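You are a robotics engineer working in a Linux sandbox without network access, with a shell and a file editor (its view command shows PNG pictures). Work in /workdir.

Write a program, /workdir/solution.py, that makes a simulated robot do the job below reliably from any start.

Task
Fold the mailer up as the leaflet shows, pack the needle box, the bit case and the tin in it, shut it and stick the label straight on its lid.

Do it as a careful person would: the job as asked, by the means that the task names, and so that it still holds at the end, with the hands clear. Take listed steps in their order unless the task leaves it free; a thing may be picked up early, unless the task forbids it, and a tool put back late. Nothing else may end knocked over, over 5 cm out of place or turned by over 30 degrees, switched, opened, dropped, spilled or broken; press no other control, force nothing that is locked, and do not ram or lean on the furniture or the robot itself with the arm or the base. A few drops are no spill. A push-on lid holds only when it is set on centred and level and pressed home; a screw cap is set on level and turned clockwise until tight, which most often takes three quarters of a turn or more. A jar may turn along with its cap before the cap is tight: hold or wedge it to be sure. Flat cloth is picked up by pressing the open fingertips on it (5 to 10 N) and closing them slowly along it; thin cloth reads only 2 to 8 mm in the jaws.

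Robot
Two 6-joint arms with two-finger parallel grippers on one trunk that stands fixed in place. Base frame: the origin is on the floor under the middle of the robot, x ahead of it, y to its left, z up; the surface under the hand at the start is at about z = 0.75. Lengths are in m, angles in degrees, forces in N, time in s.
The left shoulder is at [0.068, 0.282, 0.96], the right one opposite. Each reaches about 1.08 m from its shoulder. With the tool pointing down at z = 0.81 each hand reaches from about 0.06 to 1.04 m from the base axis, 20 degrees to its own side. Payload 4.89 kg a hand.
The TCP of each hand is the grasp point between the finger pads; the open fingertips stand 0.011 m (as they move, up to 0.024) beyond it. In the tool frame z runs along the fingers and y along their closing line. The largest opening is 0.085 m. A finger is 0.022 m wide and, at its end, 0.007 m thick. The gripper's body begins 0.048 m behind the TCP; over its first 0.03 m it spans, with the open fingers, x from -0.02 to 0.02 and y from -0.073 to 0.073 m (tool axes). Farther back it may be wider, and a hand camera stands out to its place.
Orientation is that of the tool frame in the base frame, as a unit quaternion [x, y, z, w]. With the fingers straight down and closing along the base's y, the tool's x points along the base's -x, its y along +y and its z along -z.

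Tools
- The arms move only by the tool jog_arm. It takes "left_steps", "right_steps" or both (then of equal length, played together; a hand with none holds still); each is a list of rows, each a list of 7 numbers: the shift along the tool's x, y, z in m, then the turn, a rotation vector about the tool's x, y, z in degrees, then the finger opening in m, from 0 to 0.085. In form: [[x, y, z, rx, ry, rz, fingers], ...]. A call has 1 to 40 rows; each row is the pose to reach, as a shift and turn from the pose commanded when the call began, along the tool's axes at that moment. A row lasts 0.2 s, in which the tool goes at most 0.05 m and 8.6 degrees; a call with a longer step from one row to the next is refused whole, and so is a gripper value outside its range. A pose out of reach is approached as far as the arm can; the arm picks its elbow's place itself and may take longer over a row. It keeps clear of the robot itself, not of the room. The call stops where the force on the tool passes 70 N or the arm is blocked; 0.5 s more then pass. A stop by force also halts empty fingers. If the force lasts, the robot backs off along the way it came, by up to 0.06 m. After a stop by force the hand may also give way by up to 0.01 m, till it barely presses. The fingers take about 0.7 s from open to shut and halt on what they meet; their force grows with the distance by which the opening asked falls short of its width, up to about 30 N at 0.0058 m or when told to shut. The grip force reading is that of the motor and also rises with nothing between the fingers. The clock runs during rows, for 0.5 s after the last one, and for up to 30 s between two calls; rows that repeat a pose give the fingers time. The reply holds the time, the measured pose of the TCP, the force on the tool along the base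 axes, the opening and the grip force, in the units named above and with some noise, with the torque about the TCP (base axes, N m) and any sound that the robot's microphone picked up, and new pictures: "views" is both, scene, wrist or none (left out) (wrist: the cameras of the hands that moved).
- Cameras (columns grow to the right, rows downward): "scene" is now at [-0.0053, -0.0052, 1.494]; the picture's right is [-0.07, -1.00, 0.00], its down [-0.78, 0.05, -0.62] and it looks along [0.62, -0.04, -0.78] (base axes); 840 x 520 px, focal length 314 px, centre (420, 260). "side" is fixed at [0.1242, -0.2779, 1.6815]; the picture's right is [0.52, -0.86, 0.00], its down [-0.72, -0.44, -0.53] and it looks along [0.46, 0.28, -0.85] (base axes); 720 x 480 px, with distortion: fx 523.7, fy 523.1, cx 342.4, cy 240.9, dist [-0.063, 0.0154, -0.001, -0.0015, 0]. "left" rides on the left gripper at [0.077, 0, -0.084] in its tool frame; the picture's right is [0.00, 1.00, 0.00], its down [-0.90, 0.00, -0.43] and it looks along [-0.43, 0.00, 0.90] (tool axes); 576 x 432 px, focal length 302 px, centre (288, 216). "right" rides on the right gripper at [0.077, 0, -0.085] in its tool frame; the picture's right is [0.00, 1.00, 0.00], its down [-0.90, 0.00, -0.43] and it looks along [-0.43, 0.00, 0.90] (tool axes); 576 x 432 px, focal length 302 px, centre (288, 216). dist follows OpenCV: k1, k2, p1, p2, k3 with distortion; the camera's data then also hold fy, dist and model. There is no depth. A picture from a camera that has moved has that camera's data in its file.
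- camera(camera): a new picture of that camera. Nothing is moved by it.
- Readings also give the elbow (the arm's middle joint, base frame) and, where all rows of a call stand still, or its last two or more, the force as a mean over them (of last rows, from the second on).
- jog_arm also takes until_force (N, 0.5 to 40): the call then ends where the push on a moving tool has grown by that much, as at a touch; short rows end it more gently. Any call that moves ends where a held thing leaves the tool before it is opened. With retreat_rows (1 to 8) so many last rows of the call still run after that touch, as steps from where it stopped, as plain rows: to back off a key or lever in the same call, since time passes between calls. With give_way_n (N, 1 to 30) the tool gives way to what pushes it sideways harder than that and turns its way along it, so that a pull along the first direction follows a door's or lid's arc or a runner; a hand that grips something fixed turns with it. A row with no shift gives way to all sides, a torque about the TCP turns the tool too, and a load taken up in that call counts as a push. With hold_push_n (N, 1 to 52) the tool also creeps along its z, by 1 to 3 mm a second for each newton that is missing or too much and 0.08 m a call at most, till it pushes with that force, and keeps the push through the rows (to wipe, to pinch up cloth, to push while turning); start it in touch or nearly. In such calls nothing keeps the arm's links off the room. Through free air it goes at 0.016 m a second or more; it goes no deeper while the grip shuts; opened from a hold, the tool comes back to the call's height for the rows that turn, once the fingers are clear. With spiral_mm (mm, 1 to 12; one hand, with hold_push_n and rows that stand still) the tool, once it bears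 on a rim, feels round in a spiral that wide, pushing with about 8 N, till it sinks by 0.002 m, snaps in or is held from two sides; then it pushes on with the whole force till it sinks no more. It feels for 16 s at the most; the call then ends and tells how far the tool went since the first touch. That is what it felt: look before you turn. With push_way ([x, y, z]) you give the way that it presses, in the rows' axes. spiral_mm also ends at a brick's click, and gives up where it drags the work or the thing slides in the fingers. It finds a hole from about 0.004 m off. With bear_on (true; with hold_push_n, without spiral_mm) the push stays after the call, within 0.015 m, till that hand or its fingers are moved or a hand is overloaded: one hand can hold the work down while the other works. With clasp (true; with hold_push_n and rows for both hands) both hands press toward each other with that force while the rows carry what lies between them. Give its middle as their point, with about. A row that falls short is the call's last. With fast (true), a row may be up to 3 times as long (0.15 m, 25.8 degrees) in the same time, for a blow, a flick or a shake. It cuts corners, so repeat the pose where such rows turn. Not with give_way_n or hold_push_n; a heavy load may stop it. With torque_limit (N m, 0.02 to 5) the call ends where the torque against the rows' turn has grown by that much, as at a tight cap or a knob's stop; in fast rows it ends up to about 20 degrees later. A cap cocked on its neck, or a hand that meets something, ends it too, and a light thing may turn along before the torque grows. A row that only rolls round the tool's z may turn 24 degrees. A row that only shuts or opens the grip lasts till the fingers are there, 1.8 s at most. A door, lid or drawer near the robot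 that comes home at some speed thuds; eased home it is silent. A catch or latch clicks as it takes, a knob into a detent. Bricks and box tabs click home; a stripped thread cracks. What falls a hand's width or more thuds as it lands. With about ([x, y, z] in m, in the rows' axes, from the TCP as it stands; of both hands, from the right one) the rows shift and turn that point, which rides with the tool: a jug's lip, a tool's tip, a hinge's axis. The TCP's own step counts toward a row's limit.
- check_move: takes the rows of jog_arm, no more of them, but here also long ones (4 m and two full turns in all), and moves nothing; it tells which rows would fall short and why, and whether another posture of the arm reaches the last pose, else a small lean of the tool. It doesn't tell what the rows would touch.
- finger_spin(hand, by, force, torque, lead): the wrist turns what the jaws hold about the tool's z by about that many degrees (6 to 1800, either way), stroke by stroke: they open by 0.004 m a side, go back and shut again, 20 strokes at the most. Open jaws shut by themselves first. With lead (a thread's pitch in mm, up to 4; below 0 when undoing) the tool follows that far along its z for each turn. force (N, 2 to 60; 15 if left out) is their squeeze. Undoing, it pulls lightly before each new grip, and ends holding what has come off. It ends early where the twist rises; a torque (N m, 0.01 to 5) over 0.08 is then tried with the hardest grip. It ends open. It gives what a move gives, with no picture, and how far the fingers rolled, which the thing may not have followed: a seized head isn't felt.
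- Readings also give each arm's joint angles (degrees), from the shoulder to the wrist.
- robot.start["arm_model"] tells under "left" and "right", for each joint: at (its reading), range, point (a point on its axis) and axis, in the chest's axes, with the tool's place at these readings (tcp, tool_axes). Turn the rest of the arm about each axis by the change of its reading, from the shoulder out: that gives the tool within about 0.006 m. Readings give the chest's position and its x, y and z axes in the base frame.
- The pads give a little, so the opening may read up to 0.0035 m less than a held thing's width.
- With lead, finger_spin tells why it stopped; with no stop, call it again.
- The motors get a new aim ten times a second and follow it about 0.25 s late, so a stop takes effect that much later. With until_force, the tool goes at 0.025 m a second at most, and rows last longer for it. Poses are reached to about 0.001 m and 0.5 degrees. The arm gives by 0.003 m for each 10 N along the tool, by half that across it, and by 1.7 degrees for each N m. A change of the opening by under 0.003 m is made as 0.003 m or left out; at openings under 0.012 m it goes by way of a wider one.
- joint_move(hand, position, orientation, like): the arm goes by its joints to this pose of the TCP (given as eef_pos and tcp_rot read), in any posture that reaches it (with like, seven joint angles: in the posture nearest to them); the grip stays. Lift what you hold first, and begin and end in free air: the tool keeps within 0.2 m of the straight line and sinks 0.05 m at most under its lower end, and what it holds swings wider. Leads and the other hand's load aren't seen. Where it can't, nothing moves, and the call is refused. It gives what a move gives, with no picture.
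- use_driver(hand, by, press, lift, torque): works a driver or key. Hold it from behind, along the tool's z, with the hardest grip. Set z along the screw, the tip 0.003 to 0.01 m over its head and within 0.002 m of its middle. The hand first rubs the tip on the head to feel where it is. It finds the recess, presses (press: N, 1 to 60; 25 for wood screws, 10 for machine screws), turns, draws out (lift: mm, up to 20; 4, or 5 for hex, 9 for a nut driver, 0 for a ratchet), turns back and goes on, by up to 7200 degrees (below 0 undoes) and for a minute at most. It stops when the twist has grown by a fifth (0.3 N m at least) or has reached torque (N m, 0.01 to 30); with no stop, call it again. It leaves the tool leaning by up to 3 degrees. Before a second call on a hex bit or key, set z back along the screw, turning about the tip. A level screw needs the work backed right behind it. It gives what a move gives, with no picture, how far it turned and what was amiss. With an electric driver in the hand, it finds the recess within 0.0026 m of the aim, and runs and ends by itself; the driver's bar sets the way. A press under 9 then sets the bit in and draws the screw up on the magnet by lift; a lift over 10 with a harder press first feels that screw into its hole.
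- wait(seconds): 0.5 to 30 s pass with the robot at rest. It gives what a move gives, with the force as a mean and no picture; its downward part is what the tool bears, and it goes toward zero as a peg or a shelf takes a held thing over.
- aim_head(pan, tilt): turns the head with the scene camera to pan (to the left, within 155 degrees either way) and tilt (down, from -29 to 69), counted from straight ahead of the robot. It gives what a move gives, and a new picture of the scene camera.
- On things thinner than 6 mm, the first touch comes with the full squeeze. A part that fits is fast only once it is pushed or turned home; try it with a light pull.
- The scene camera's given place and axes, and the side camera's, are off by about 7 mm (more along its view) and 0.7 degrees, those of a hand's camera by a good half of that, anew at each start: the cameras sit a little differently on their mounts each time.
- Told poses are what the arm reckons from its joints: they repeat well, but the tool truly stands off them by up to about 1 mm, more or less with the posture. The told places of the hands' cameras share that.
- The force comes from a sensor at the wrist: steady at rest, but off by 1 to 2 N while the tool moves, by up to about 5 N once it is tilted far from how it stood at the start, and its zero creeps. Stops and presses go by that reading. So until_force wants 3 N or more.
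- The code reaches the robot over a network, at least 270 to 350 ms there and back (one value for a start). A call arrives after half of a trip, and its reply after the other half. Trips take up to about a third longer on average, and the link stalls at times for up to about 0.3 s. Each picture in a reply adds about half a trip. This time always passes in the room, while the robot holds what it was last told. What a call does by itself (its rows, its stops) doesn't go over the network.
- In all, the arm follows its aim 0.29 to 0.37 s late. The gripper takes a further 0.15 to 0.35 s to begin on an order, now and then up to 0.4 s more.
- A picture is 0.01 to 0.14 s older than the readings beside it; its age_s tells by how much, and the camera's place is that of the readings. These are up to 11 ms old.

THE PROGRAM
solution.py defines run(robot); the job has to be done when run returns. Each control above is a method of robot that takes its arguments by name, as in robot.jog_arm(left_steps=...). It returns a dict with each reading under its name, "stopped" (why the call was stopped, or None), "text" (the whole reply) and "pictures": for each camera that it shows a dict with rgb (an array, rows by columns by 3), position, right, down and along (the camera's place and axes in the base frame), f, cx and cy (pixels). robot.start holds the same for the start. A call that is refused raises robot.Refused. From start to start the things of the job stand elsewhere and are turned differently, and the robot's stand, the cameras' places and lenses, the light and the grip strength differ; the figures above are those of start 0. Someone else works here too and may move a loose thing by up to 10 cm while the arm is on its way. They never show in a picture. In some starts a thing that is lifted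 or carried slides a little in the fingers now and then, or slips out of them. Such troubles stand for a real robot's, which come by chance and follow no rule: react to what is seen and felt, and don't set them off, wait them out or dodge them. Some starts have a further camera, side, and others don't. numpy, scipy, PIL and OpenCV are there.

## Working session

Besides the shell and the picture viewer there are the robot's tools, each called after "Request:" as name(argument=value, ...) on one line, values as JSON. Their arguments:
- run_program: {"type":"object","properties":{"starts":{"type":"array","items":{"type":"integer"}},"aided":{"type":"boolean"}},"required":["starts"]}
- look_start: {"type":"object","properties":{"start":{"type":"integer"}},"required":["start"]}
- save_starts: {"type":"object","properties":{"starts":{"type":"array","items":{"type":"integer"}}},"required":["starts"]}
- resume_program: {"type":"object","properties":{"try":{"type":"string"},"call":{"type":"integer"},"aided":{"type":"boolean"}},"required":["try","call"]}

Start 0 reads:
clock: 0.0
left_eef_pos: [0.6136, 0.3187, 1.0349]
left_tcp_rot: [0.001, 1.0, -0.001, 0.0]
left_contact_force: [0.0, 0.0, 0.0]
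left_ft_torque: [0.0, 0.0, 0.0]
left_finger_gap: 0.0853
left_gripper_force: 0.0
left_joint angles: [-3.5, 9.2, 0.0, 96.0, 105.2, 89.9, -3.5]
left_elbow: [0.1278, 0.417, 1.3801]
right_eef_pos: [0.6593, -0.3344, 1.0824]
right_tcp_rot: [0.0, 1.0, 0.0, 0.0]
right_contact_force: [0.0, 0.0, 0.0]
right_ft_torque: [0.0, 0.0, 0.0]
right_finger_gap: 0.0853
right_gripper_force: 0.0
right_joint angles: [-4.6, 13.8, 0.0, 83.2, 97.0, 90.0, -4.6]
right_elbow: [0.1618, -0.4211, 1.3732]
chest position: [-0.0002, -0.0001, 0.9599]
chest axes: [[1.0, -0.0004, 0.0], [0.0004, 1.0, 0.0], [0.0, 0.0, 1.0]]
head pan, tilt: [-3.7, 51.4]
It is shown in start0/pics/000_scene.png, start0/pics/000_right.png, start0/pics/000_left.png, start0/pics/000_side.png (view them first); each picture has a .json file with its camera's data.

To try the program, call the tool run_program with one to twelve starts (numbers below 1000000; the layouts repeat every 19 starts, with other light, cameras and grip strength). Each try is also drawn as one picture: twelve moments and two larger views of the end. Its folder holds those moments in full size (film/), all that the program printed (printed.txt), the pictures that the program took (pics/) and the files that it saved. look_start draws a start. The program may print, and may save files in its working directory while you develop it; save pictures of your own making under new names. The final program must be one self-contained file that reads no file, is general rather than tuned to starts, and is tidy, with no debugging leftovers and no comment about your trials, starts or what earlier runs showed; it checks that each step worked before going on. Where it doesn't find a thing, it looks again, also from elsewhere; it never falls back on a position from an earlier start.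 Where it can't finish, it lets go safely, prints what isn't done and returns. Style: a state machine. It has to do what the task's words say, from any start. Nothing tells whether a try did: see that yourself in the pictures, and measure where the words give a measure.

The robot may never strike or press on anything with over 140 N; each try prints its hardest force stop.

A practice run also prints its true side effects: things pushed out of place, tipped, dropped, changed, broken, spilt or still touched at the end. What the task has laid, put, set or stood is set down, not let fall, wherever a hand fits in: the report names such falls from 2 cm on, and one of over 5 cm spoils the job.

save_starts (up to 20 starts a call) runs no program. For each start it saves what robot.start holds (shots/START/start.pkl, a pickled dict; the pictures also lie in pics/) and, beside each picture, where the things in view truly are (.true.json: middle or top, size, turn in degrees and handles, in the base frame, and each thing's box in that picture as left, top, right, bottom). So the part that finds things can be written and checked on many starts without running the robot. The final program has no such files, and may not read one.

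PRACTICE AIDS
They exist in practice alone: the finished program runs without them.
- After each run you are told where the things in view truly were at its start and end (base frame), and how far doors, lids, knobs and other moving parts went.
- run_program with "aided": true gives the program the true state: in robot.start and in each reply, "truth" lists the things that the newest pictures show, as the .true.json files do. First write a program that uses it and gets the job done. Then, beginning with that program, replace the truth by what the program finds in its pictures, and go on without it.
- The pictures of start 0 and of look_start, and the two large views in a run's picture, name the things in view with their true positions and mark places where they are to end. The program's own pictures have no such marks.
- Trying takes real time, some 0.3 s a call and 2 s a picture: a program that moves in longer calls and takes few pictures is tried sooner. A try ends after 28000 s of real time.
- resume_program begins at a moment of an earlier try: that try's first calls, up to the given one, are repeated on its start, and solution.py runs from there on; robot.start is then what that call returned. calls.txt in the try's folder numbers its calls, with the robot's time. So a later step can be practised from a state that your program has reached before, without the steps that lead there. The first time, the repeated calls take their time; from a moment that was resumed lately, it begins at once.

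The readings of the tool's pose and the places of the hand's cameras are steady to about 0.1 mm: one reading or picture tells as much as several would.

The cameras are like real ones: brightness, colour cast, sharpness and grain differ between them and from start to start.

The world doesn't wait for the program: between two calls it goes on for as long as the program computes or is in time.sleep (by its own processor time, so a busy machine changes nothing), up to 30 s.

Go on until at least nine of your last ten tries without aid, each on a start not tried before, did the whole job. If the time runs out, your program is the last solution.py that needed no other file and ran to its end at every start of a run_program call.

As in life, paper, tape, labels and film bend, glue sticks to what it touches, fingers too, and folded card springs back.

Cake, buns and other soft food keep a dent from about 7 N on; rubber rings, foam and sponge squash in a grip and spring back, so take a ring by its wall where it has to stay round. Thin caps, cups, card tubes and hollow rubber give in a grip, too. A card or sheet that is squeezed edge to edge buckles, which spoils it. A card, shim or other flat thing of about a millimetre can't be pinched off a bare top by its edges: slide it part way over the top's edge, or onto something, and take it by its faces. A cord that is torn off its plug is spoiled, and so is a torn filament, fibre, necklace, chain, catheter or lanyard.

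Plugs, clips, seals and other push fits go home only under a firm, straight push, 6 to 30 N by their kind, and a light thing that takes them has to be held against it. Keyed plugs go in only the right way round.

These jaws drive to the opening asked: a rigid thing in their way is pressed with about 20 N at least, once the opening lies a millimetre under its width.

```bash
cd /workdir; ls -laR . | head -50; nproc; free -g; python3 --version; python3 -c "import numpy, scipy, cv2, PIL; print(numpy.__version__, scipy.__version__, cv2.__version__, PIL.__version__)"; pip list 2>/dev/null
```

```text
.:
total 16
drwxr-xr-x  4 agent agent 4096 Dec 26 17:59 .
drwxr-xr-x 22 root  root  4096 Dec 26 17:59 ..
drwxr-xr-x  2 agent agent 4096 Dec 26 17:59 pics
drwxr-xr-x  3 agent agent 4096 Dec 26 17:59 start0

./pics:
total 8
drwxr-xr-x 2 agent agent 4096 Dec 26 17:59 .
drwxr-xr-x 4 agent agent 4096 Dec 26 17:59 ..

./start0:
total 12
drwxr-xr-x 3 agent agent 4096 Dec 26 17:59 .
drwxr-xr-x 4 agent agent 4096 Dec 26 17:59 ..
drwxr-xr-x 2 agent agent 4096 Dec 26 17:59 pics

./start0/pics:
total 1780
drwxr-xr-x 2 agent agent   4096 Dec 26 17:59 .
drwxr-xr-x 3 agent agent   4096 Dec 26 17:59 ..
-rw-r--r-- 1 agent agent    194 Jan  1  1970 000_left.json
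-rw-r--r-- 1 agent agent 327428 Jan  1  1970 000_left.png
-rw-r--r-- 1 agent agent    195 Jan  1  1970 000_right.json
-rw-r--r-- 1 agent agent 386856 Jan  1  1970 000_right.png
-rw-r--r-- 1 agent agent    198 Jan  1  1970 000_scene.json
-rw-r--r-- 1 agent agent 603437 Jan  1  1970 000_scene.png
-rw-r--r-- 1 agent agent    277 Jan  1  1970 000_side.json
-rw-r--r-- 1 agent agent 474827 Jan  1  1970 000_side.png
2
               total        used        free      shared  buff/cache   available
Mem:               3           0           3           0           0           3
Swap:              0           0           0
Python 3.13.15
2.3.5 1.16.1 4.12.0 12.3.0
```

View /workdir/start0/pics/000_scene.png

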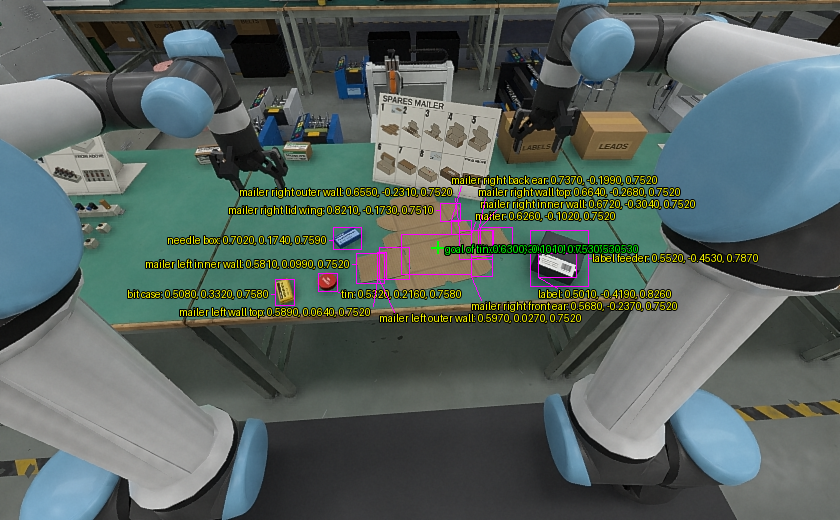

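View /workdir/start0/pics/000_right.png

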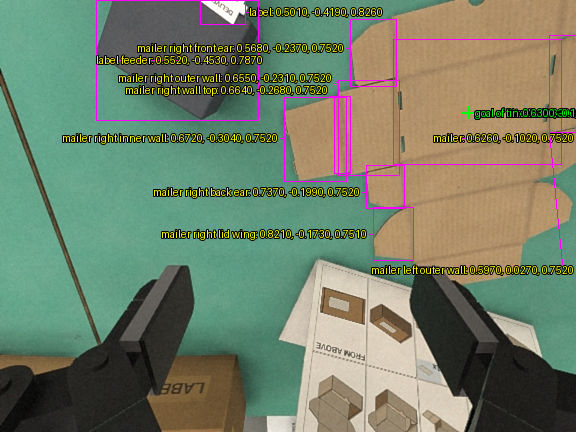

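View /workdir/start0/pics/000_left.png

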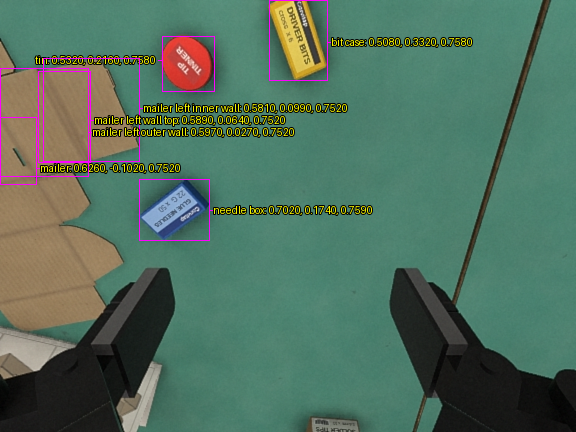

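View /workdir/start0/pics/000_side.png

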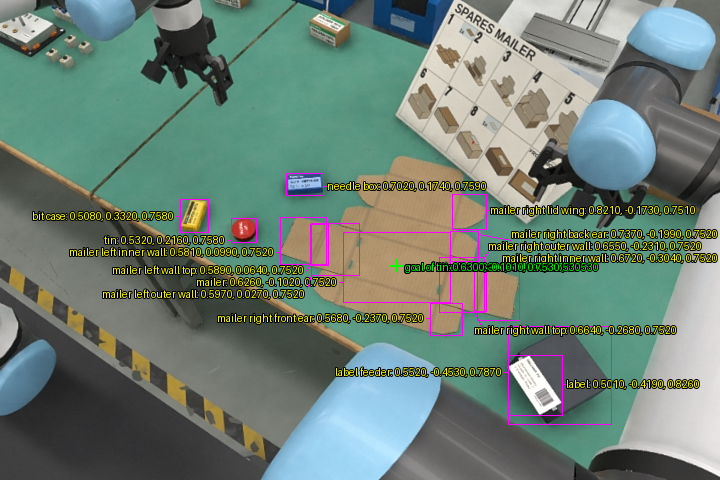

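Request:
save_starts(starts=[0,1,2,3,4,5,6,7,8,9,10,11,12,13,14,15,16,17,18])

```text
shots/0: start.pkl, pics/000_scene.true.json, pics/000_right.true.json, pics/000_left.true.json, pics/000_side.true.json
shots/1: start.pkl, pics/000_scene.true.json, pics/000_right.true.json, pics/000_left.true.json, pics/000_side.true.json
shots/2: start.pkl, pics/000_scene.true.json, pics/000_right.true.json, pics/000_left.true.json, pics/000_side.true.json
shots/3: start.pkl, pics/000_scene.true.json, pics/000_right.true.json, pics/000_left.true.json, pics/000_side.true.json
shots/4: start.pkl, pics/000_scene.true.json, pics/000_right.true.json, pics/000_left.true.json, pics/000_side.true.json
shots/5: start.pkl, pics/000_scene.true.json, pics/000_right.true.json, pics/000_left.true.json, pics/000_side.true.json
shots/6: start.pkl, pics/000_scene.true.json, pics/000_right.true.json, pics/000_left.true.json, pics/000_side.true.json
shots/7: start.pkl, pics/000_scene.true.json, pics/000_right.true.json, pics/000_left.true.json, pics/000_side.true.json
shots/8: start.pkl, pics/000_scene.true.json, pics/000_right.true.json, pics/000_left.true.json, pics/000_side.true.json
shots/9: start.pkl, pics/000_scene.true.json, pics/000_right.true.json, pics/000_left.true.json, pics/000_side.true.json
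shots/10: start.pkl, pics/000_scene.true.json, pics/000_right.true.json, pics/000_left.true.json, pics/000_side.true.json
shots/11: start.pkl, pics/000_scene.true.json, pics/000_right.true.json, pics/000_left.true.json, pics/000_side.true.json
shots/12: start.pkl, pics/000_scene.true.json, pics/000_right.true.json, pics/000_left.true.json, pics/000_side.true.json
shots/13: start.pkl, pics/000_scene.true.json, pics/000_right.true.json, pics/000_left.true.json, pics/000_side.true.json
shots/14: start.pkl, pics/000_scene.true.json, pics/000_right.true.json, pics/000_left.true.json, pics/000_side.true.json
shots/15: start.pkl, pics/000_scene.true.json, pics/000_right.true.json, pics/000_left.true.json, pics/000_side.true.json
shots/16: start.pkl, pics/000_scene.true.json, pics/000_right.true.json, pics/000_left.true.json, pics/000_side.true.json
shots/17: start.pkl, pics/000_scene.true.json, pics/000_right.true.json, pics/000_left.true.json, pics/000_side.true.json
shots/18: start.pkl, pics/000_scene.true.json, pics/000_right.true.json, pics/000_left.true.json, pics/000_side.true.json
```

```bash
cd /workdir; cat start0/pics/*.json
```

```text
{"position": [0.5369, 0.3188, 1.12], "right": [0.0001, 1.0, -0.0019], "down": [0.9028, 0.0007, 0.4299], "along": [0.4299, -0.0017, -0.9028], "f": 302.4, "cx": 288.0, "cy": 216.0, "age_s": 0.069}{"position": [0.5819, -0.3339, 1.1667], "right": [-0.0, 1.0, -0.0012], "down": [0.9036, 0.0006, 0.4284], "along": [0.4284, -0.0011, -0.9036], "f": 302.4, "cx": 288.0, "cy": 216.0, "age_s": 0.066}{"position": [-0.0053, -0.0052, 1.494], "right": [-0.065, -0.9979, 0.0], "down": [-0.7794, 0.0508, -0.6245], "along": [0.6231, -0.0406, -0.781], "f": 314.3, "cx": 420.0, "cy": 260.0, "age_s": 0.086}{"position": [0.1242, -0.2779, 1.6815], "right": [0.5168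, -0.8561, 0.0], "down": [-0.7246, -0.4374, -0.5326], "along": [0.4559, 0.2753, -0.8464], "f": 523.7, "cx": 342.4, "cy": 240.9, "fy": 523.1, "dist": [-0.063, 0.0154, -0.001, -0.0015, 0], "model": "radial", "age_s": 0.061}
```

```bash
cd /workdir; ls shots/0 shots/0/pics; cat shots/0/pics/000_scene.true.json; echo; python3 -c "
import pickle
s=pickle.load(open('shots/0/start.pkl','rb'))
for k,v in s.items():
    if k=='pictures':
        for c,p in v.items(): print(c,{a:(b if a!='rgb' else b.shape) for a,b in p.items()})
    else: print(k,repr(v))
"
```

```text
shots/0:
pics
start.pkl

shots/0/pics:
000_left.json
000_left.png
000_left.true.json
000_right.json
000_right.png
000_right.true.json
000_scene.json
000_scene.png
000_scene.true.json
000_side.json
000_side.png
000_side.true.json
{"time_s": 0.0, "things": [{"name": "mailer", "centre": [0.626, -0.102, 0.752], "size": [0.196, 0.108, 0.003], "yaw": -77.0, "tilt": 0, "foot_top_z": [0.75, 0.753], "box": [401, 234, 471, 274]}, {"name": "needle box", "centre": [0.702, 0.174, 0.759], "size": [0.078, 0.044, 0.018], "yaw": -54.0, "tilt": 0, "foot_top_z": [0.75, 0.768], "box": [333, 227, 361, 249]}, {"name": "mailer inside", "top": [0.63, -0.101, 0.753], "size": [0.152, 0.081], "yaw": -77.0}, {"name": "bit case", "centre": [0.508, 0.332, 0.758], "size": [0.072, 0.036, 0.017], "yaw": 22.0, "tilt": 0, "foot_top_z": [0.75, 0.767], "box": [275, 279, 294, 305]}, {"name": "tin", "centre": [0.532, 0.216, 0.758], "size": [0.051, 0.051, 0.017], "yaw": -138.0, "tilt": 0, "foot_top_z": [0.75, 0.767], "box": [318, 273, 337, 291]}, {"name": "label", "centre": [0.501, -0.419, 0.826], "size": [0.09, 0.044, 0.0], "yaw": -123.0, "tilt": 0, "foot_top_z": [0.825, 0.826], "box": [538, 253, 576, 277]}, {"name": "mailer right inner wall", "centre":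 [0.672, -0.304, 0.752], "handles": [[0.677, -0.329, 0.752]], "moves": "turns", "axis": [-0.98, -0.22, 0.0], "pivot": [0.664, -0.271, 0.752], "now": -0.0, "shut_open": [90.0, 0.0], "box": [480, 227, 512, 253]}, {"name": "label feeder", "centre": [0.552, -0.453, 0.787], "size": [0.12, 0.118, 0.075], "yaw": -123.0, "tilt": 0, "foot_top_z": [0.75, 0.825], "box": [530, 230, 588, 286]}, {"name": "mailer right wall top", "centre": [0.664, -0.268, 0.752], "moves": "turns", "axis": [-0.98, -0.22, 0.0], "pivot": [0.663, -0.264, 0.752], "now": -0.0, "shut_open": [90.0, 0.0], "box": [478, 230, 493, 253]}, {"name": "mailer right outer wall", "centre": [0.655, -0.231, 0.752], "moves": "turns", "axis": [-0.98, -0.22, 0.0], "pivot": [0.648, -0.198, 0.752], "now": 0.0, "shut_open": [90.0, 0.0], "box": [459, 230, 492, 259]}, {"name": "mailer right front ear", "centre": [0.568, -0.237, 0.752], "handles": [[0.576, -0.254, 0.752]], "moves": "turns", "axis": [-0.98, -0.22, 0.0], "pivot": [0.561, -0.214, 0.752], "now": 0.0, "shut_open": [90.0, 0.0], "box": [471, 256, 492, 276]}, {"name": "mailer left inner wall", "centre": [0.581, 0.099, 0.752], "handles": [[0.575, 0.125, 0.752]], "moves": "turns", "axis": [0.98, 0.22, 0.0], "pivot": [0.588, 0.067, 0.752], "now": -0.0, "shut_open": [90.0, 0.0], "box": [356, 253, 384, 283]}, {"name": "mailer right back ear", "centre": [0.737, -0.199, 0.752], "handles": [[0.737, -0.217, 0.752]], "moves": "turns", "axis": [-0.98, -0.22, 0.0], "pivot": [0.734, -0.175, 0.752], "now": -0.0, "shut_open": [90.0, 0.0], "box": [451, 220, 471, 234]}, {"name": "mailer left wall top", "centre": [0.589, 0.064, 0.752], "moves": "turns", "axis": [0.98, 0.22, 0.0], "pivot": [0.59, 0.06, 0.752], "now": -0.0, "shut_open": [90.0, 0.0], "box": [377, 252, 386, 279]}, {"name": "mailer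 right lid wing", "centre": [0.821, -0.173, 0.751], "handles": [[0.836, -0.196, 0.751]], "moves": "turns", "axis": [-0.98, -0.22, 0.0], "pivot": [0.814, -0.149, 0.751], "now": 0.0, "shut_open": [90.0, 0.0], "box": [440, 203, 460, 221]}, {"name": "mailer left outer wall", "centre": [0.597, 0.027, 0.752], "moves": "turns", "axis": [0.98, 0.22, 0.0], "pivot": [0.605, -0.006, 0.752], "now": 0.0, "shut_open": [90.0, 0.0], "box": [379, 247, 409, 279]}]}
stopped None
text 'clock: 0.0\nleft_eef_pos: [0.6136, 0.3187, 1.0349]\nleft_tcp_rot: [0.001, 1.0, -0.001, 0.0]\nleft_contact_force: [0.0, 0.0, 0.0]\nleft_ft_torque: [0.0, 0.0, 0.0]\nleft_finger_gap: 0.0853\nleft_gripper_force: 0.0\nleft_joint angles: [-3.5, 9.2, 0.0, 96.0, 105.2, 89.9, -3.5]\nleft_elbow: [0.1278, 0.417, 1.3801]\nright_eef_pos: [0.6593, -0.3344, 1.0824]\nright_tcp_rot: [0.0, 1.0, 0.0, 0.0]\nright_contact_force: [0.0, 0.0, 0.0]\nright_ft_torque: [0.0, 0.0, 0.0]\nright_finger_gap: 0.0853\nright_gripper_force: 0.0\nright_joint angles: [-4.6, 13.8, 0.0, 83.2, 97.0, 90.0, -4.6]\nright_elbow: [0.1618, -0.4211, 1.3732]\nchest position: [-0.0002, -0.0001, 0.9599]\nchest axes: [[1.0, -0.0004, 0.0], [0.0004, 1.0, 0.0], [0.0, 0.0, 1.0]]\nhead pan, tilt: [-3.7, 51.4]'
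clock 0.0
left_eef_pos [0.6136, 0.3187, 1.0349]
left_tcp_rot [0.001, 1.0, -0.001, 0.0]
left_contact_force [0.0, 0.0, 0.0]
left_ft_torque [0.0, 0.0, 0.0]
left_finger_gap 0.0853
left_gripper_force 0.0
left_joint angles [-3.5, 9.2, 0.0, 96.0, 105.2, 89.9, -3.5]
left_elbow [0.1278, 0.417, 1.3801]
right_eef_pos [0.6593, -0.3344, 1.0824]
right_tcp_rot [0.0, 1.0, 0.0, 0.0]
right_contact_force [0.0, 0.0, 0.0]
right_ft_torque [0.0, 0.0, 0.0]
right_finger_gap 0.0853
right_gripper_force 0.0
right_joint angles [-4.6, 13.8, 0.0, 83.2, 97.0, 90.0, -4.6]
right_elbow [0.1618, -0.4211, 1.3732]
chest position [-0.0002, -0.0001, 0.9599]
chest axes [[1.0, -0.0004, 0.0], [0.0004, 1.0, 0.0], [0.0, 0.0, 1.0]]
head pan, tilt [-3.7, 51.4]
scene {'position': array([-0.0053, -0.0052,  1.494 ]), 'right': array([-0.065 , -0.9979,  0.    ]), 'down': array([-0.7794,  0.0508, -0.6245]), 'along': array([ 0.6231, -0.0406, -0.781 ]), 'f': 314.3, 'cx': 420.0, 'cy': 260.0, 'age_s': 0.086, 'rgb': (520, 840, 3)}
right {'position': array([ 0.5819, -0.3339,  1.1667]), 'right': array([-0.    ,  1.    , -0.0012]), 'down': array([9.036e-01, 6.000e-04, 4.284e-01]), 'along': array([ 0.4284, -0.0011, -0.9036]), 'f': 302.4, 'cx': 288.0, 'cy': 216.0, 'age_s': 0.066, 'rgb': (432, 576, 3)}
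left {'position': array([0.5369, 0.3188, 1.12  ]), 'right': array([ 1.0e-04,  1.0e+00, -1.9e-03]), 'down': array([9.028e-01, 7.000e-04, 4.299e-01]), 'along': array([ 0.4299, -0.0017, -0.9028]), 'f': 302.4, 'cx': 288.0, 'cy': 216.0, 'age_s': 0.069, 'rgb': (432, 576, 3)}
side {'position': array([ 0.1242, -0.2779,  1.6815]), 'right': array([ 0.5168, -0.8561,  0.    ]), 'down': array([-0.7246, -0.4374, -0.5326]), 'along': array([ 0.4559,  0.2753, -0.8464]), 'f': 523.7, 'cx': 342.4, 'cy': 240.9, 'fy': 523.1, 'dist': array([-0.063 ,  0.0154, -0.001 , -0.0015,  0.    ]), 'model': 'radial', 'age_s': 0.061, 'rgb': (480, 720, 3)}
arm_model {'left': {'at': [-3.47, 9.18, 0.0, 96.01, 105.23, 89.93, -3.5], 'range': [[-170.0, 170.0], [-95.0, 112.0], [0.0, 0.0], [2.0, 164.0], [-66.0, 273.0], [-170.0, 170.0], [-175.0, 175.0]], 'point': [[0.06, 0.42, 0.0], [0.0684, 0.2823, 0.0], [0.0684, 0.2823, 0.0], [0.1281, 0.4171, 0.4196], [0.5057, 0.44, 0.3168], [0.5134, 0.3132, 0.3168], [0.6133, 0.3192, 0.2169]], 'axis': [[0.0, 0.0, -1.0], [-0.0605, 0.9982, 0.0], [0.0, 0.0, 0.0], [-0.0605, 0.9982, 0.0], [0.0605, -0.9982, 0.0], [0.9982, 0.0605, 0.0007], [-0.0008, 0.0012, 1.0]], 'slides': [False, False, False, False, False, False, False], 'tcp': [0.6134, 0.319, 0.0749], 'tool_axes': [[-1.0, 0.0006, -0.0008], [0.0006, 1.0, -0.0012], [0.0008, -0.0012, -1.0]]}, 'right': {'at': [-4.63, 13.84, 0.0, 83.19, 96.99, 90.01, -4.61], 'range': [[-170.0, 170.0], [-95.0, 112.0], [0.0, 0.0], [2.0, 164.0], [-66.0, 273.0], [-170.0, 170.0], [-175.0, 175.0]], 'point': [[0.06, -0.42, 0.0], [0.0711, -0.2825, 0.0], [0.0711, -0.2825, 0.0], [0.1619, -0.4212, 0.4127], [0.5497, -0.4526, 0.3647], [0.56, -0.3261, 0.3647], [0.6596, -0.3341, 0.2646]], 'axis': [[0.0, 0.0, 1.0], [0.0807, 0.9967, 0.0], [0.0, 0.0, 0.0], [0.0807, 0.9967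, 0.0], [-0.0807, -0.9967, 0.0], [-0.9967, 0.0807, 0.0007], [-0.0007, -0.0002, -1.0]], 'slides': [False, False, False, False, False, False, False], 'tcp': [0.6595, -0.3342, 0.1225], 'tool_axes': [[-1.0, 0.0003, 0.0007], [0.0003, 1.0, -0.0002], [-0.0007, -0.0002, -1.0]]}}
```

```bash
cd /workdir; python3 -c "
import json,pickle,glob
for s in range(19):
    T={}
    for f in glob.glob(f'shots/{s}/pics/*.true.json'):
        for t in json.load(open(f))['things']: T[t['name']]=t
    st=pickle.load(open(f'shots/{s}/start.pkl','rb'))
    print('==',s,list(st['pictures']),st['left_eef_pos'],st['right_eef_pos'],st['chest position'],st['head pan, tilt'])
    for n in ['mailer','mailer inside','needle box','bit case','tin','label','label feeder']:
        t=T.get(n)
        if t: print('  ',n,t.get('centre',t.get('top')),t['size'],t['yaw'])
    print('  ',[n for n in T if n not in ['mailer','mailer inside','needle box','bit case','tin','label','label feeder']][:0])
"
python3 -c "
from PIL import Image
ims=[Image.open(f'/workdir/shots/{s}/pics/000_scene.png').crop((210,60,670,340)) for s in range(19)]
W,H=ims[0].size
o=Image.new('RGB',(W*4,H*5))
for i,im in enumerate(ims): o.paste(im,((i%4)*W,(i//4)*H))
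o.save('/tmp/all.png')
"
```

```text
== 0 ['scene', 'right', 'left', 'side'] [0.6136, 0.3187, 1.0349] [0.6593, -0.3344, 1.0824] [-0.0002, -0.0001, 0.9599] [-3.7, 51.4]
   mailer [0.626, -0.102, 0.752] [0.196, 0.108, 0.003] -77.0
   mailer inside [0.63, -0.101, 0.753] [0.152, 0.081] -77.0
   needle box [0.702, 0.174, 0.759] [0.078, 0.044, 0.018] -54.0
   bit case [0.508, 0.332, 0.758] [0.072, 0.036, 0.017] 22.0
   tin [0.532, 0.216, 0.758] [0.051, 0.051, 0.017] -138.0
   label [0.501, -0.419, 0.826] [0.09, 0.044, 0.0] -123.0
   label feeder [0.552, -0.453, 0.787] [0.12, 0.118, 0.075] -123.0
   []
== 1 ['scene', 'right', 'left', 'side'] [0.6044, 0.5219, 1.0035] [0.5591, 0.024, 1.0734] [0.0, 0.0001, 0.96] [14.0, 53.5]
   mailer [0.449, 0.074, 0.752] [0.196, 0.108, 0.003] -94.0
   mailer inside [0.453, 0.074, 0.753] [0.152, 0.081] -94.0
   needle box [0.446, 0.512, 0.759] [0.078, 0.044, 0.018] 84.0
   bit case [0.501, 0.411, 0.758] [0.072, 0.036, 0.017] -122.0
   tin [0.625, 0.321, 0.758] [0.051, 0.051, 0.017] 17.0
   label [0.529, -0.23, 0.826] [0.09, 0.044, 0.0] -115.0
   []
== 2 ['scene', 'right', 'left', 'side'] [0.6541, 0.3815, 1.0032] [0.5526, -0.0918, 1.0716] [0.0001, -0.0, 0.9603] [10.0, 33.6]
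   mailer [0.743, 0.028, 0.752] [0.196, 0.108, 0.003] -99.0
   mailer inside [0.747, 0.028, 0.753] [0.152, 0.081] -99.0
   needle box [0.906, 0.268, 0.759] [0.078, 0.044, 0.018] 163.0
   bit case [0.766, 0.399, 0.758] [0.072, 0.036, 0.017] 46.0
   tin [0.659, 0.423, 0.758] [0.051, 0.051, 0.017] 56.0
   label [0.767, -0.277, 0.826] [0.09, 0.044, 0.0] -59.0
   []
== 3 ['scene', 'right', 'left', 'side'] [0.4764, 0.4471, 1.0304] [0.5597, -0.0268, 1.039] [-0.0001, -0.0001, 0.96] [10.8, 45.3]
   mailer [0.621, 0.134, 0.752] [0.196, 0.108, 0.003] -99.0
   mailer inside [0.625, 0.133, 0.753] [0.152, 0.081] -99.0
   needle box [0.652, 0.552, 0.759] [0.078, 0.044, 0.018] 135.0
   bit case [0.777, 0.343, 0.758] [0.072, 0.036, 0.017] 103.0
   tin [0.84, 0.45, 0.758] [0.051, 0.051, 0.017] 55.0
   label [0.716, -0.269, 0.826] [0.09, 0.044, 0.0] -68.0
   []
== 4 ['scene', 'right', 'left', 'side'] [0.6106, 0.238, 1.0205] [0.6149, -0.2313, 1.0767] [0.0, 0.0002, 0.9598] [-8.7, 51.2]
   mailer [0.556, -0.055, 0.752] [0.196, 0.108, 0.003] -92.0
   mailer inside [0.56, -0.055, 0.753] [0.152, 0.081] -92.0
   needle box [0.53, 0.261, 0.759] [0.078, 0.044, 0.018] 130.0
   bit case [0.663, 0.202, 0.758] [0.072, 0.036, 0.017] 38.0
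   tin [0.766, 0.273, 0.758] [0.051, 0.051, 0.017] 42.0
   label [0.564, -0.394, 0.826] [0.09, 0.044, 0.0] -69.0
   label feeder [0.621, -0.372, 0.787] [0.12, 0.118, 0.075] -69.0
   []
== 5 ['scene', 'right', 'left', 'side'] [0.6359, 0.4046, 1.0701] [0.5998, -0.1932, 1.0351] [0.0, 0.0, 0.9601] [-7.4, 52.3]
   mailer [0.612, 0.031, 0.752] [0.196, 0.108, 0.003] -99.0
   mailer inside [0.616, 0.03, 0.753] [0.152, 0.081] -99.0
   needle box [0.771, 0.245, 0.759] [0.078, 0.044, 0.018] -131.0
   bit case [0.559, 0.278, 0.758] [0.072, 0.036, 0.017] -16.0
   tin [0.497, 0.196, 0.758] [0.051, 0.051, 0.017] 141.0
   label [0.511, -0.314, 0.826] [0.09, 0.044, 0.0] -120.0
   label feeder [0.564, -0.344, 0.787] [0.12, 0.118, 0.075] -120.0
   []
== 6 ['scene', 'right', 'left', 'side'] [0.4991, 0.3848, 1.0837] [0.5515, -0.0989, 1.0192] [0.0001, -0.0, 0.96] [4.2, 50.2]
   mailer [0.7, 0.072, 0.752] [0.196, 0.108, 0.003] -71.0
   mailer inside [0.704, 0.073, 0.753] [0.152, 0.081] -71.0
   needle box [0.631, 0.359, 0.759] [0.078, 0.044, 0.018] 14.0
   bit case [0.724, 0.461, 0.758] [0.072, 0.036, 0.017] -26.0
   tin [0.496, 0.189, 0.758] [0.051, 0.051, 0.017] 137.0
   label [0.731, -0.329, 0.826] [0.09, 0.044, 0.0] -80.0
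   label feeder [0.791, -0.318, 0.787] [0.12, 0.118, 0.075] -80.0
   []
== 7 ['scene', 'right', 'left', 'side'] [0.5327, 0.3058, 1.001] [0.6467, -0.1857, 1.0566] [-0.0, -0.0, 0.9602] [-3.4, 49.0]
   mailer [0.683, -0.043, 0.752] [0.196, 0.108, 0.003] -55.0
   mailer inside [0.686, -0.041, 0.753] [0.152, 0.081] -55.0
   needle box [0.702, 0.312, 0.759] [0.078, 0.044, 0.018] 121.0
   bit case [0.601, 0.312, 0.758] [0.072, 0.036, 0.017] 110.0
   tin [0.516, 0.227, 0.758] [0.051, 0.051, 0.017] 168.0
   label [0.697, -0.46, 0.826] [0.09, 0.044, 0.0] -84.0
   []
== 8 ['scene', 'right', 'left', 'side'] [0.5569, 0.3102, 1.0012] [0.5448, -0.2801, 1.0057] [-0.0, 0.0, 0.96] [0.4, 47.2]
   mailer [0.672, -0.054, 0.752] [0.196, 0.108, 0.003] -90.0
   mailer inside [0.676, -0.054, 0.753] [0.152, 0.081] -90.0
   needle box [0.772, 0.188, 0.759] [0.078, 0.044, 0.018] -65.0
   bit case [0.542, 0.142, 0.758] [0.072, 0.036, 0.017] -89.0
   tin [0.587, 0.241, 0.758] [0.051, 0.051, 0.017] -147.0
   label [0.732, -0.363, 0.826] [0.09, 0.044, 0.0] -118.0
   label feeder [0.786, -0.392, 0.787] [0.12, 0.118, 0.075] -118.0
   []
== 9 ['scene', 'right', 'left', 'side'] [0.6809, 0.3542, 1.0782] [0.6563, -0.197, 1.012] [-0.0001, -0.0001, 0.9599] [1.4, 52.4]
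   mailer [0.548, 0.004, 0.752] [0.196, 0.108, 0.003] -56.0
   mailer inside [0.552, 0.006, 0.753] [0.152, 0.081] -56.0
   needle box [0.679, 0.324, 0.759] [0.078, 0.044, 0.018] 52.0
   bit case [0.548, 0.419, 0.758] [0.072, 0.036, 0.017] -170.0
   tin [0.516, 0.309, 0.758] [0.051, 0.051, 0.017] -60.0
   label [0.559, -0.369, 0.826] [0.09, 0.044, 0.0] -59.0
   label feeder [0.612, -0.338, 0.787] [0.12, 0.118, 0.075] -59.0
   []
== 10 ['scene', 'right', 'left', 'side'] [0.5049, 0.2433, 1.0722] [0.6885, -0.189, 1.001] [0.0, -0.0, 0.96] [-0.8, 55.3]
   mailer [0.515, -0.089, 0.752] [0.196, 0.108, 0.003] -97.0
   mailer inside [0.519, -0.09, 0.753] [0.152, 0.081] -97.0
   needle box [0.399, 0.326, 0.759] [0.078, 0.044, 0.018] 15.0
   bit case [0.519, 0.242, 0.758] [0.072, 0.036, 0.017] -130.0
   tin [0.618, 0.368, 0.758] [0.051, 0.051, 0.017] 10.0
   label [0.552, -0.329, 0.826] [0.09, 0.044, 0.0] -100.0
   label feeder [0.613, -0.34, 0.787] [0.12, 0.118, 0.075] -100.0
   []
== 11 ['scene', 'right', 'left', 'side'] [0.6525, 0.2502, 1.028] [0.5296, -0.1834, 1.0558] [-0.0, -0.0001, 0.9601] [-2.5, 57.3]
   mailer [0.503, -0.057, 0.752] [0.196, 0.108, 0.003] -122.0
   mailer inside [0.506, -0.059, 0.753] [0.152, 0.081] -122.0
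   needle box [0.415, 0.369, 0.759] [0.078, 0.044, 0.018] -131.0
   bit case [0.386, 0.151, 0.758] [0.072, 0.036, 0.017] -16.0
   tin [0.46, 0.23, 0.758] [0.051, 0.051, 0.017] 163.0
   label [0.509, -0.379, 0.826] [0.09, 0.044, 0.0] -123.0
   []
== 12 ['scene', 'right', 'left', 'side'] [0.5523, 0.3838, 1.0169] [0.5578, -0.0517, 1.0342] [-0.0001, 0.0001, 0.96] [5.0, 53.9]
   mailer [0.521, 0.069, 0.752] [0.196, 0.108, 0.003] -82.0
   mailer inside [0.525, 0.07, 0.753] [0.152, 0.081] -82.0
   needle box [0.41, 0.445, 0.759] [0.078, 0.044, 0.018] -46.0
   bit case [0.696, 0.316, 0.758] [0.072, 0.036, 0.017] -15.0
   tin [0.658, 0.397, 0.758] [0.051, 0.051, 0.017] 58.0
   label [0.633, -0.272, 0.826] [0.09, 0.044, 0.0] -91.0
   []
== 13 ['scene', 'right', 'left', 'side'] [0.5462, 0.1267, 0.9958] [0.5785, -0.411, 1.067] [0.0001, -0.0, 0.9599] [-9.1, 55.7]
   mailer [0.49, -0.159, 0.752] [0.196, 0.108, 0.003] -126.0
   mailer inside [0.493, -0.162, 0.753] [0.152, 0.081] -126.0
   needle box [0.393, 0.087, 0.759] [0.078, 0.044, 0.018] 7.0
   bit case [0.557, 0.31, 0.758] [0.072, 0.036, 0.017] -174.0
   tin [0.641, 0.129, 0.758] [0.051, 0.051, 0.017] 26.0
   label [0.438, -0.462, 0.826] [0.09, 0.044, 0.0] -98.0
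   label feeder [0.498, -0.47, 0.787] [0.12, 0.118, 0.075] -98.0
   []
== 14 ['scene', 'right', 'left', 'side'] [0.6336, 0.3003, 1.0886] [0.6453, -0.268, 1.0652] [-0.0001, 0.0, 0.9599] [-5.8, 46.4]
   mailer [0.672, -0.015, 0.752] [0.196, 0.108, 0.003] -111.0
   mailer inside [0.675, -0.016, 0.753] [0.152, 0.081] -111.0
   needle box [0.841, 0.312, 0.759] [0.078, 0.044, 0.018] 75.0
   bit case [0.828, 0.191, 0.758] [0.072, 0.036, 0.017] 113.0
   tin [0.656, 0.322, 0.758] [0.051, 0.051, 0.017] 164.0
   label [0.672, -0.418, 0.826] [0.09, 0.044, 0.0] -75.0
   label feeder [0.73, -0.402, 0.787] [0.12, 0.118, 0.075] -75.0
   []
== 15 ['scene', 'right', 'left', 'side'] [0.5615, 0.2971, 1.0758] [0.6214, -0.2526, 1.0683] [-0.0, -0.0001, 0.9601] [0.7, 46.6]
   mailer [0.632, -0.062, 0.752] [0.196, 0.108, 0.003] -87.0
   mailer inside [0.636, -0.061, 0.753] [0.152, 0.081] -87.0
   needle box [0.61, 0.32, 0.759] [0.078, 0.044, 0.018] -118.0
   bit case [0.772, 0.245, 0.758] [0.072, 0.036, 0.017] 95.0
   tin [0.741, 0.143, 0.758] [0.051, 0.051, 0.017] 146.0
   label [0.805, -0.351, 0.826] [0.09, 0.044, 0.0] -92.0
   []
== 16 ['scene', 'right', 'left', 'side'] [0.7031, 0.3706, 1.0534] [0.5182, -0.2149, 1.0617] [-0.0001, 0.0, 0.9601] [1.4, 50.7]
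   mailer [0.54, -0.085, 0.752] [0.196, 0.108, 0.003] -95.0
   mailer inside [0.544, -0.085, 0.753] [0.152, 0.081] -95.0
   needle box [0.489, 0.248, 0.759] [0.078, 0.044, 0.018] -67.0
   bit case [0.656, 0.175, 0.758] [0.072, 0.036, 0.017] 102.0
   tin [0.678, 0.311, 0.758] [0.051, 0.051, 0.017] 72.0
   label [0.654, -0.323, 0.826] [0.09, 0.044, 0.0] -89.0
   label feeder [0.715, -0.322, 0.787] [0.12, 0.118, 0.075] -89.0
   []
== 17 ['scene', 'right', 'left', 'side'] [0.456, 0.3851, 1.0941] [0.5597, -0.0275, 1.0457] [0.0, -0.0001, 0.9599] [10.8, 50.1]
   mailer [0.494, 0.116, 0.752] [0.196, 0.108, 0.003] -78.0
   mailer inside [0.498, 0.117, 0.753] [0.152, 0.081] -78.0
   needle box [0.751, 0.43, 0.759] [0.078, 0.044, 0.018] -173.0
   bit case [0.56, 0.533, 0.758] [0.072, 0.036, 0.017] -155.0
   tin [0.462, 0.463, 0.758] [0.051, 0.051, 0.017] -170.0
   label [0.594, -0.172, 0.826] [0.09, 0.044, 0.0] -122.0
   label feeder [0.646, -0.204, 0.787] [0.12, 0.118, 0.075] -122.0
   []
== 18 ['scene', 'right', 'left', 'side'] [0.5189, 0.3688, 1.0411] [0.5273, -0.1897, 1.0648] [0.0, -0.0002, 0.9598] [7.1, 38.9]
   mailer [0.627, -0.001, 0.752] [0.196, 0.108, 0.003] -72.0
   mailer inside [0.631, 0.0, 0.753] [0.152, 0.081] -72.0
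   needle box [0.577, 0.328, 0.759] [0.078, 0.044, 0.018] -3.0
   bit case [0.691, 0.206, 0.758] [0.072, 0.036, 0.017] -102.0
   tin [0.806, 0.316, 0.758] [0.051, 0.051, 0.017] 1.0
   label [0.501, -0.318, 0.826] [0.09, 0.044, 0.0] -118.0
   label feeder [0.555, -0.347, 0.787] [0.12, 0.118, 0.075] -118.0
   []
```

View /tmp/all.png

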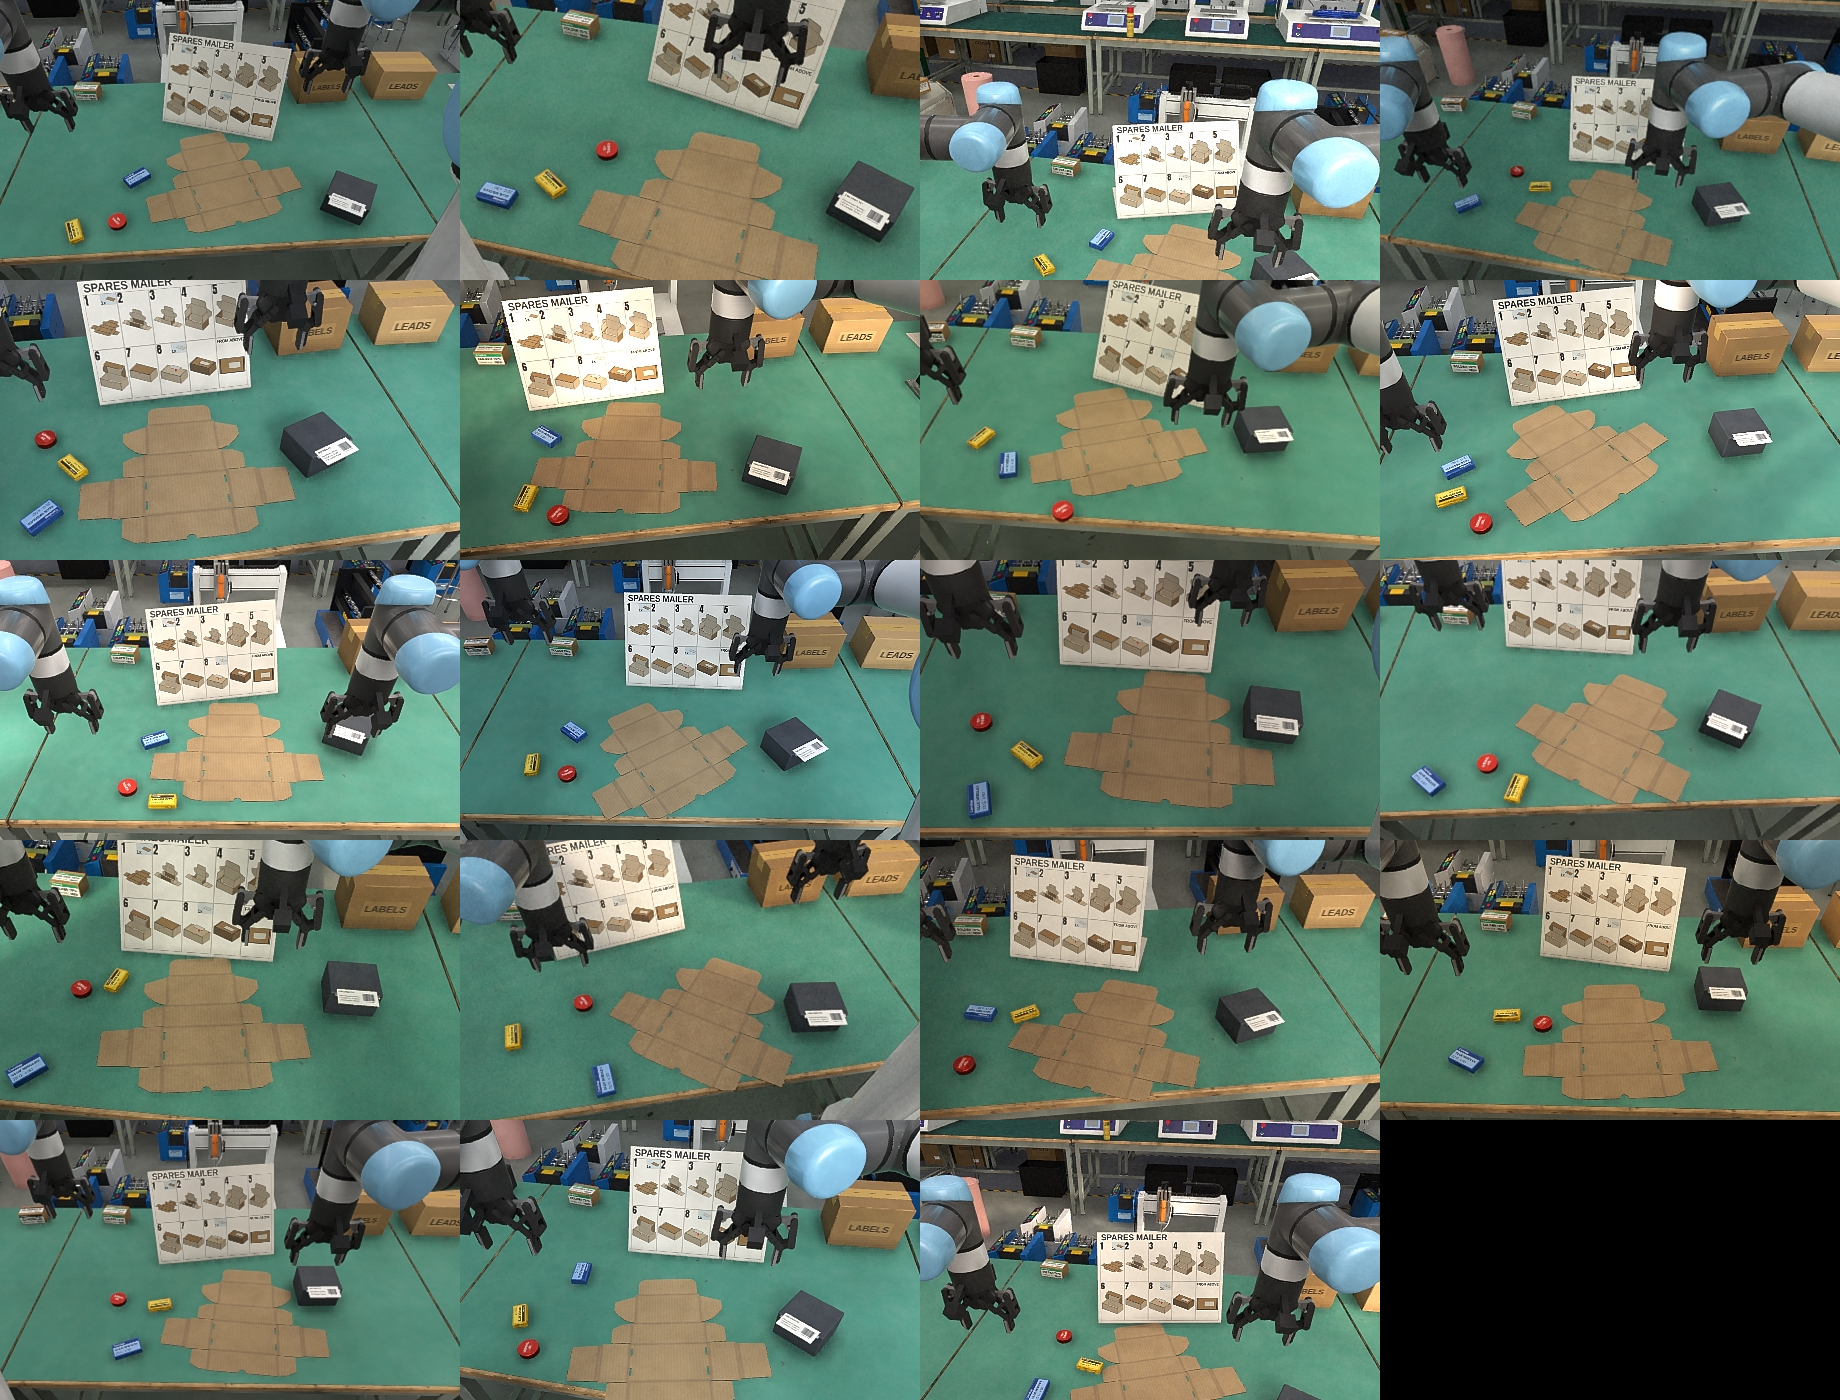

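```bash
cd /workdir; python3 -c "
import json,pickle,glob,numpy as np
from collections import defaultdict
acc=defaultdict(list)
for s in range(19):
    T={}
    for f in glob.glob(f'shots/{s}/pics/*.true.json'):
        for t in json.load(open(f))['things']: T[t['name']]=t
    m=T['mailer']; a=np.radians(m['yaw'])
    R=np.array([[np.cos(a),-np.sin(a),0],[np.sin(a),np.cos(a),0],[0,0,1]])
    c=np.array(m['centre']); c[2]=0.75
    for n,t in T.items():
        if n.startswith('mailer'):
            for k in ['centre','top','pivot']:
                if k in t: acc[n,k].append(R.T@(np.array(t[k])-c))
            if 'handles' in t: acc[n,'h'].append(R.T@(np.array(t['handles'][0])-c))
            if 'axis' in t: acc[n,'axis'].append(R.T@(np.array(t['axis'])))
            if 'shut_open' in t: acc[n,'so'].append(t['shut_open']+[t['now']])
        elif n not in ['needle box','bit case','tin','label','label feeder']: print(s,t)
for k in sorted(acc): print(k,len(acc[k]),np.round(np.mean(acc[k],0)*(1000 if k[1] not in('axis','so') else 1),1))
"

```

```text
('mailer', 'centre') 19 [0. 0. 2.]
('mailer back wall', 'axis') 10 [1. 0. 0.]
('mailer back wall', 'centre') 10 [ 0.  88.3  2. ]
('mailer back wall', 'pivot') 10 [ 0.  53.9  2. ]
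('mailer back wall', 'so') 10 [90.  0.  0.]
('mailer front wall', 'axis') 11 [-1. -0.  0.]
('mailer front wall', 'centre') 11 [  0.  -87.7   2. ]
('mailer front wall', 'pivot') 11 [  0.1 -53.8   2. ]
('mailer front wall', 'so') 11 [90.  0.  0.]
('mailer inside', 'top') 19 [0. 4. 3.]
('mailer leaflet', 'centre') 1 [-116.2  388.7  133. ]
('mailer left back ear', 'axis') 6 [-0.  1.  0.]
('mailer left back ear', 'centre') 6 [-118.8   86.2    2. ]
('mailer left back ear', 'h') 6 [-137.1   82.6    2. ]
('mailer left back ear', 'pivot') 6 [-94.9  88.5   2. ]
('mailer left back ear', 'so') 6 [90.  0.  0.]
('mailer left front ear', 'axis') 7 [0. 1. 0.]
('mailer left front ear', 'centre') 7 [-119.1  -86.3    2. ]
('mailer left front ear', 'h') 7 [-137.1  -82.4    2. ]
('mailer left front ear', 'pivot') 7 [-95.1 -88.7   2. ]
('mailer left front ear', 'so') 7 [90.  0.  0.]
('mailer left inner wall', 'axis') 16 [-0.  1.  0.]
('mailer left inner wall', 'centre') 16 [-206.5    0.     2. ]
('mailer left inner wall', 'h') 16 [-2.323e+02 -1.000e-01  2.000e+00]
('mailer left inner wall', 'pivot') 16 [-173.1   -0.     2. ]
('mailer left inner wall', 'so') 16 [90.  0.  0.]
('mailer left lid wing', 'axis') 3 [-0.  1.  0.]
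('mailer left lid wing', 'centre') 3 [-111.5  174.1    1. ]
('mailer left lid wing', 'h') 3 [-137.5  184.2    1. ]
('mailer left lid wing', 'pivot') 3 [-86.5 172.9   1. ]
('mailer left lid wing', 'so') 3 [90.  0.  0.]
('mailer left outer wall', 'axis') 7 [-0.  1.  0.]
('mailer left outer wall', 'centre') 7 [-132.3    0.     2. ]
('mailer left outer wall', 'pivot') 7 [-98.1   0.1   2. ]
('mailer left outer wall', 'so') 7 [90.  0.  0.]
('mailer left wall top', 'axis') 13 [0. 1. 0.]
('mailer left wall top', 'centre') 13 [-1.699e+02 -1.000e-01  2.000e+00]
('mailer left wall top', 'pivot') 13 [-166.3    0.     2. ]
('mailer left wall top', 'so') 13 [90.  0.  0.]
('mailer lid', 'axis') 5 [ 1. -0.  0.]
('mailer lid', 'centre') 5 [  0.2 174.6   1. ]
('mailer lid', 'pivot') 5 [  0.5 121.6   1. ]
('mailer lid', 'so') 5 [90.  0.  0.]
('mailer right back ear', 'axis') 18 [-0. -1.  0.]
('mailer right back ear', 'centre') 18 [119.   86.4   2. ]
('mailer right back ear', 'h') 18 [136.9  82.5   2. ]
('mailer right back ear', 'pivot') 18 [95.  88.6  2. ]
('mailer right back ear', 'so') 18 [90.  0.  0.]
('mailer right front ear', 'axis') 14 [ 0. -1.  0.]
('mailer right front ear', 'centre') 14 [118.7 -86.7   2. ]
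('mailer right front ear', 'h') 14 [137.  -82.7   2. ]
('mailer right front ear', 'pivot') 14 [ 94.9 -88.7   2. ]
('mailer right front ear', 'so') 14 [90.  0.  0.]
('mailer right inner wall', 'axis') 16 [ 0. -1.  0.]
('mailer right inner wall', 'centre') 16 [206.6  -0.    2. ]
('mailer right inner wall', 'h') 16 [232.4   0.    2. ]
('mailer right inner wall', 'pivot') 16 [ 1.731e+02 -1.000e-01  2.000e+00]
('mailer right inner wall', 'so') 16 [90.  0.  0.]
('mailer right lid wing', 'axis') 12 [ 0. -1.  0.]
('mailer right lid wing', 'centre') 12 [112.2 174.3   1. ]
('mailer right lid wing', 'h') 12 [138.2 184.3   1. ]
('mailer right lid wing', 'pivot') 12 [ 87.1 172.7   1. ]
('mailer right lid wing', 'so') 12 [90.  0.  0.]
('mailer right outer wall', 'axis') 18 [ 0. -1.  0.]
('mailer right outer wall', 'centre') 18 [132.6  -0.    2. ]
('mailer right outer wall', 'pivot') 18 [98.4 -0.1  2. ]
('mailer right outer wall', 'so') 18 [90.  0.  0.]
('mailer right wall top', 'axis') 18 [ 0. -1.  0.]
('mailer right wall top', 'centre') 18 [170.  -0.   2.]
('mailer right wall top', 'pivot') 18 [166.3  -0.    2. ]
('mailer right wall top', 'so') 18 [90.  0.  0.]
('mailer tuck flap', 'axis') 3 [1. 0. 0.]
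('mailer tuck flap', 'centre') 3 [  1. 257.   1.]
('mailer tuck flap', 'h') 3 [  0.8 279.5   1. ]
('mailer tuck flap', 'pivot') 3 [  0.5 226.7   1. ]
('mailer tuck flap', 'so') 3 [90.  0.  0.]
```

```bash
cd /workdir; python3 -c "
from PIL import Image
im=Image.open('shots/4/pics/000_scene.png').crop((290,50,480,200)).resize((1520,1200),Image.LANCZOS); im.save('/tmp/a.png')
"
```

```text
(no output)
```

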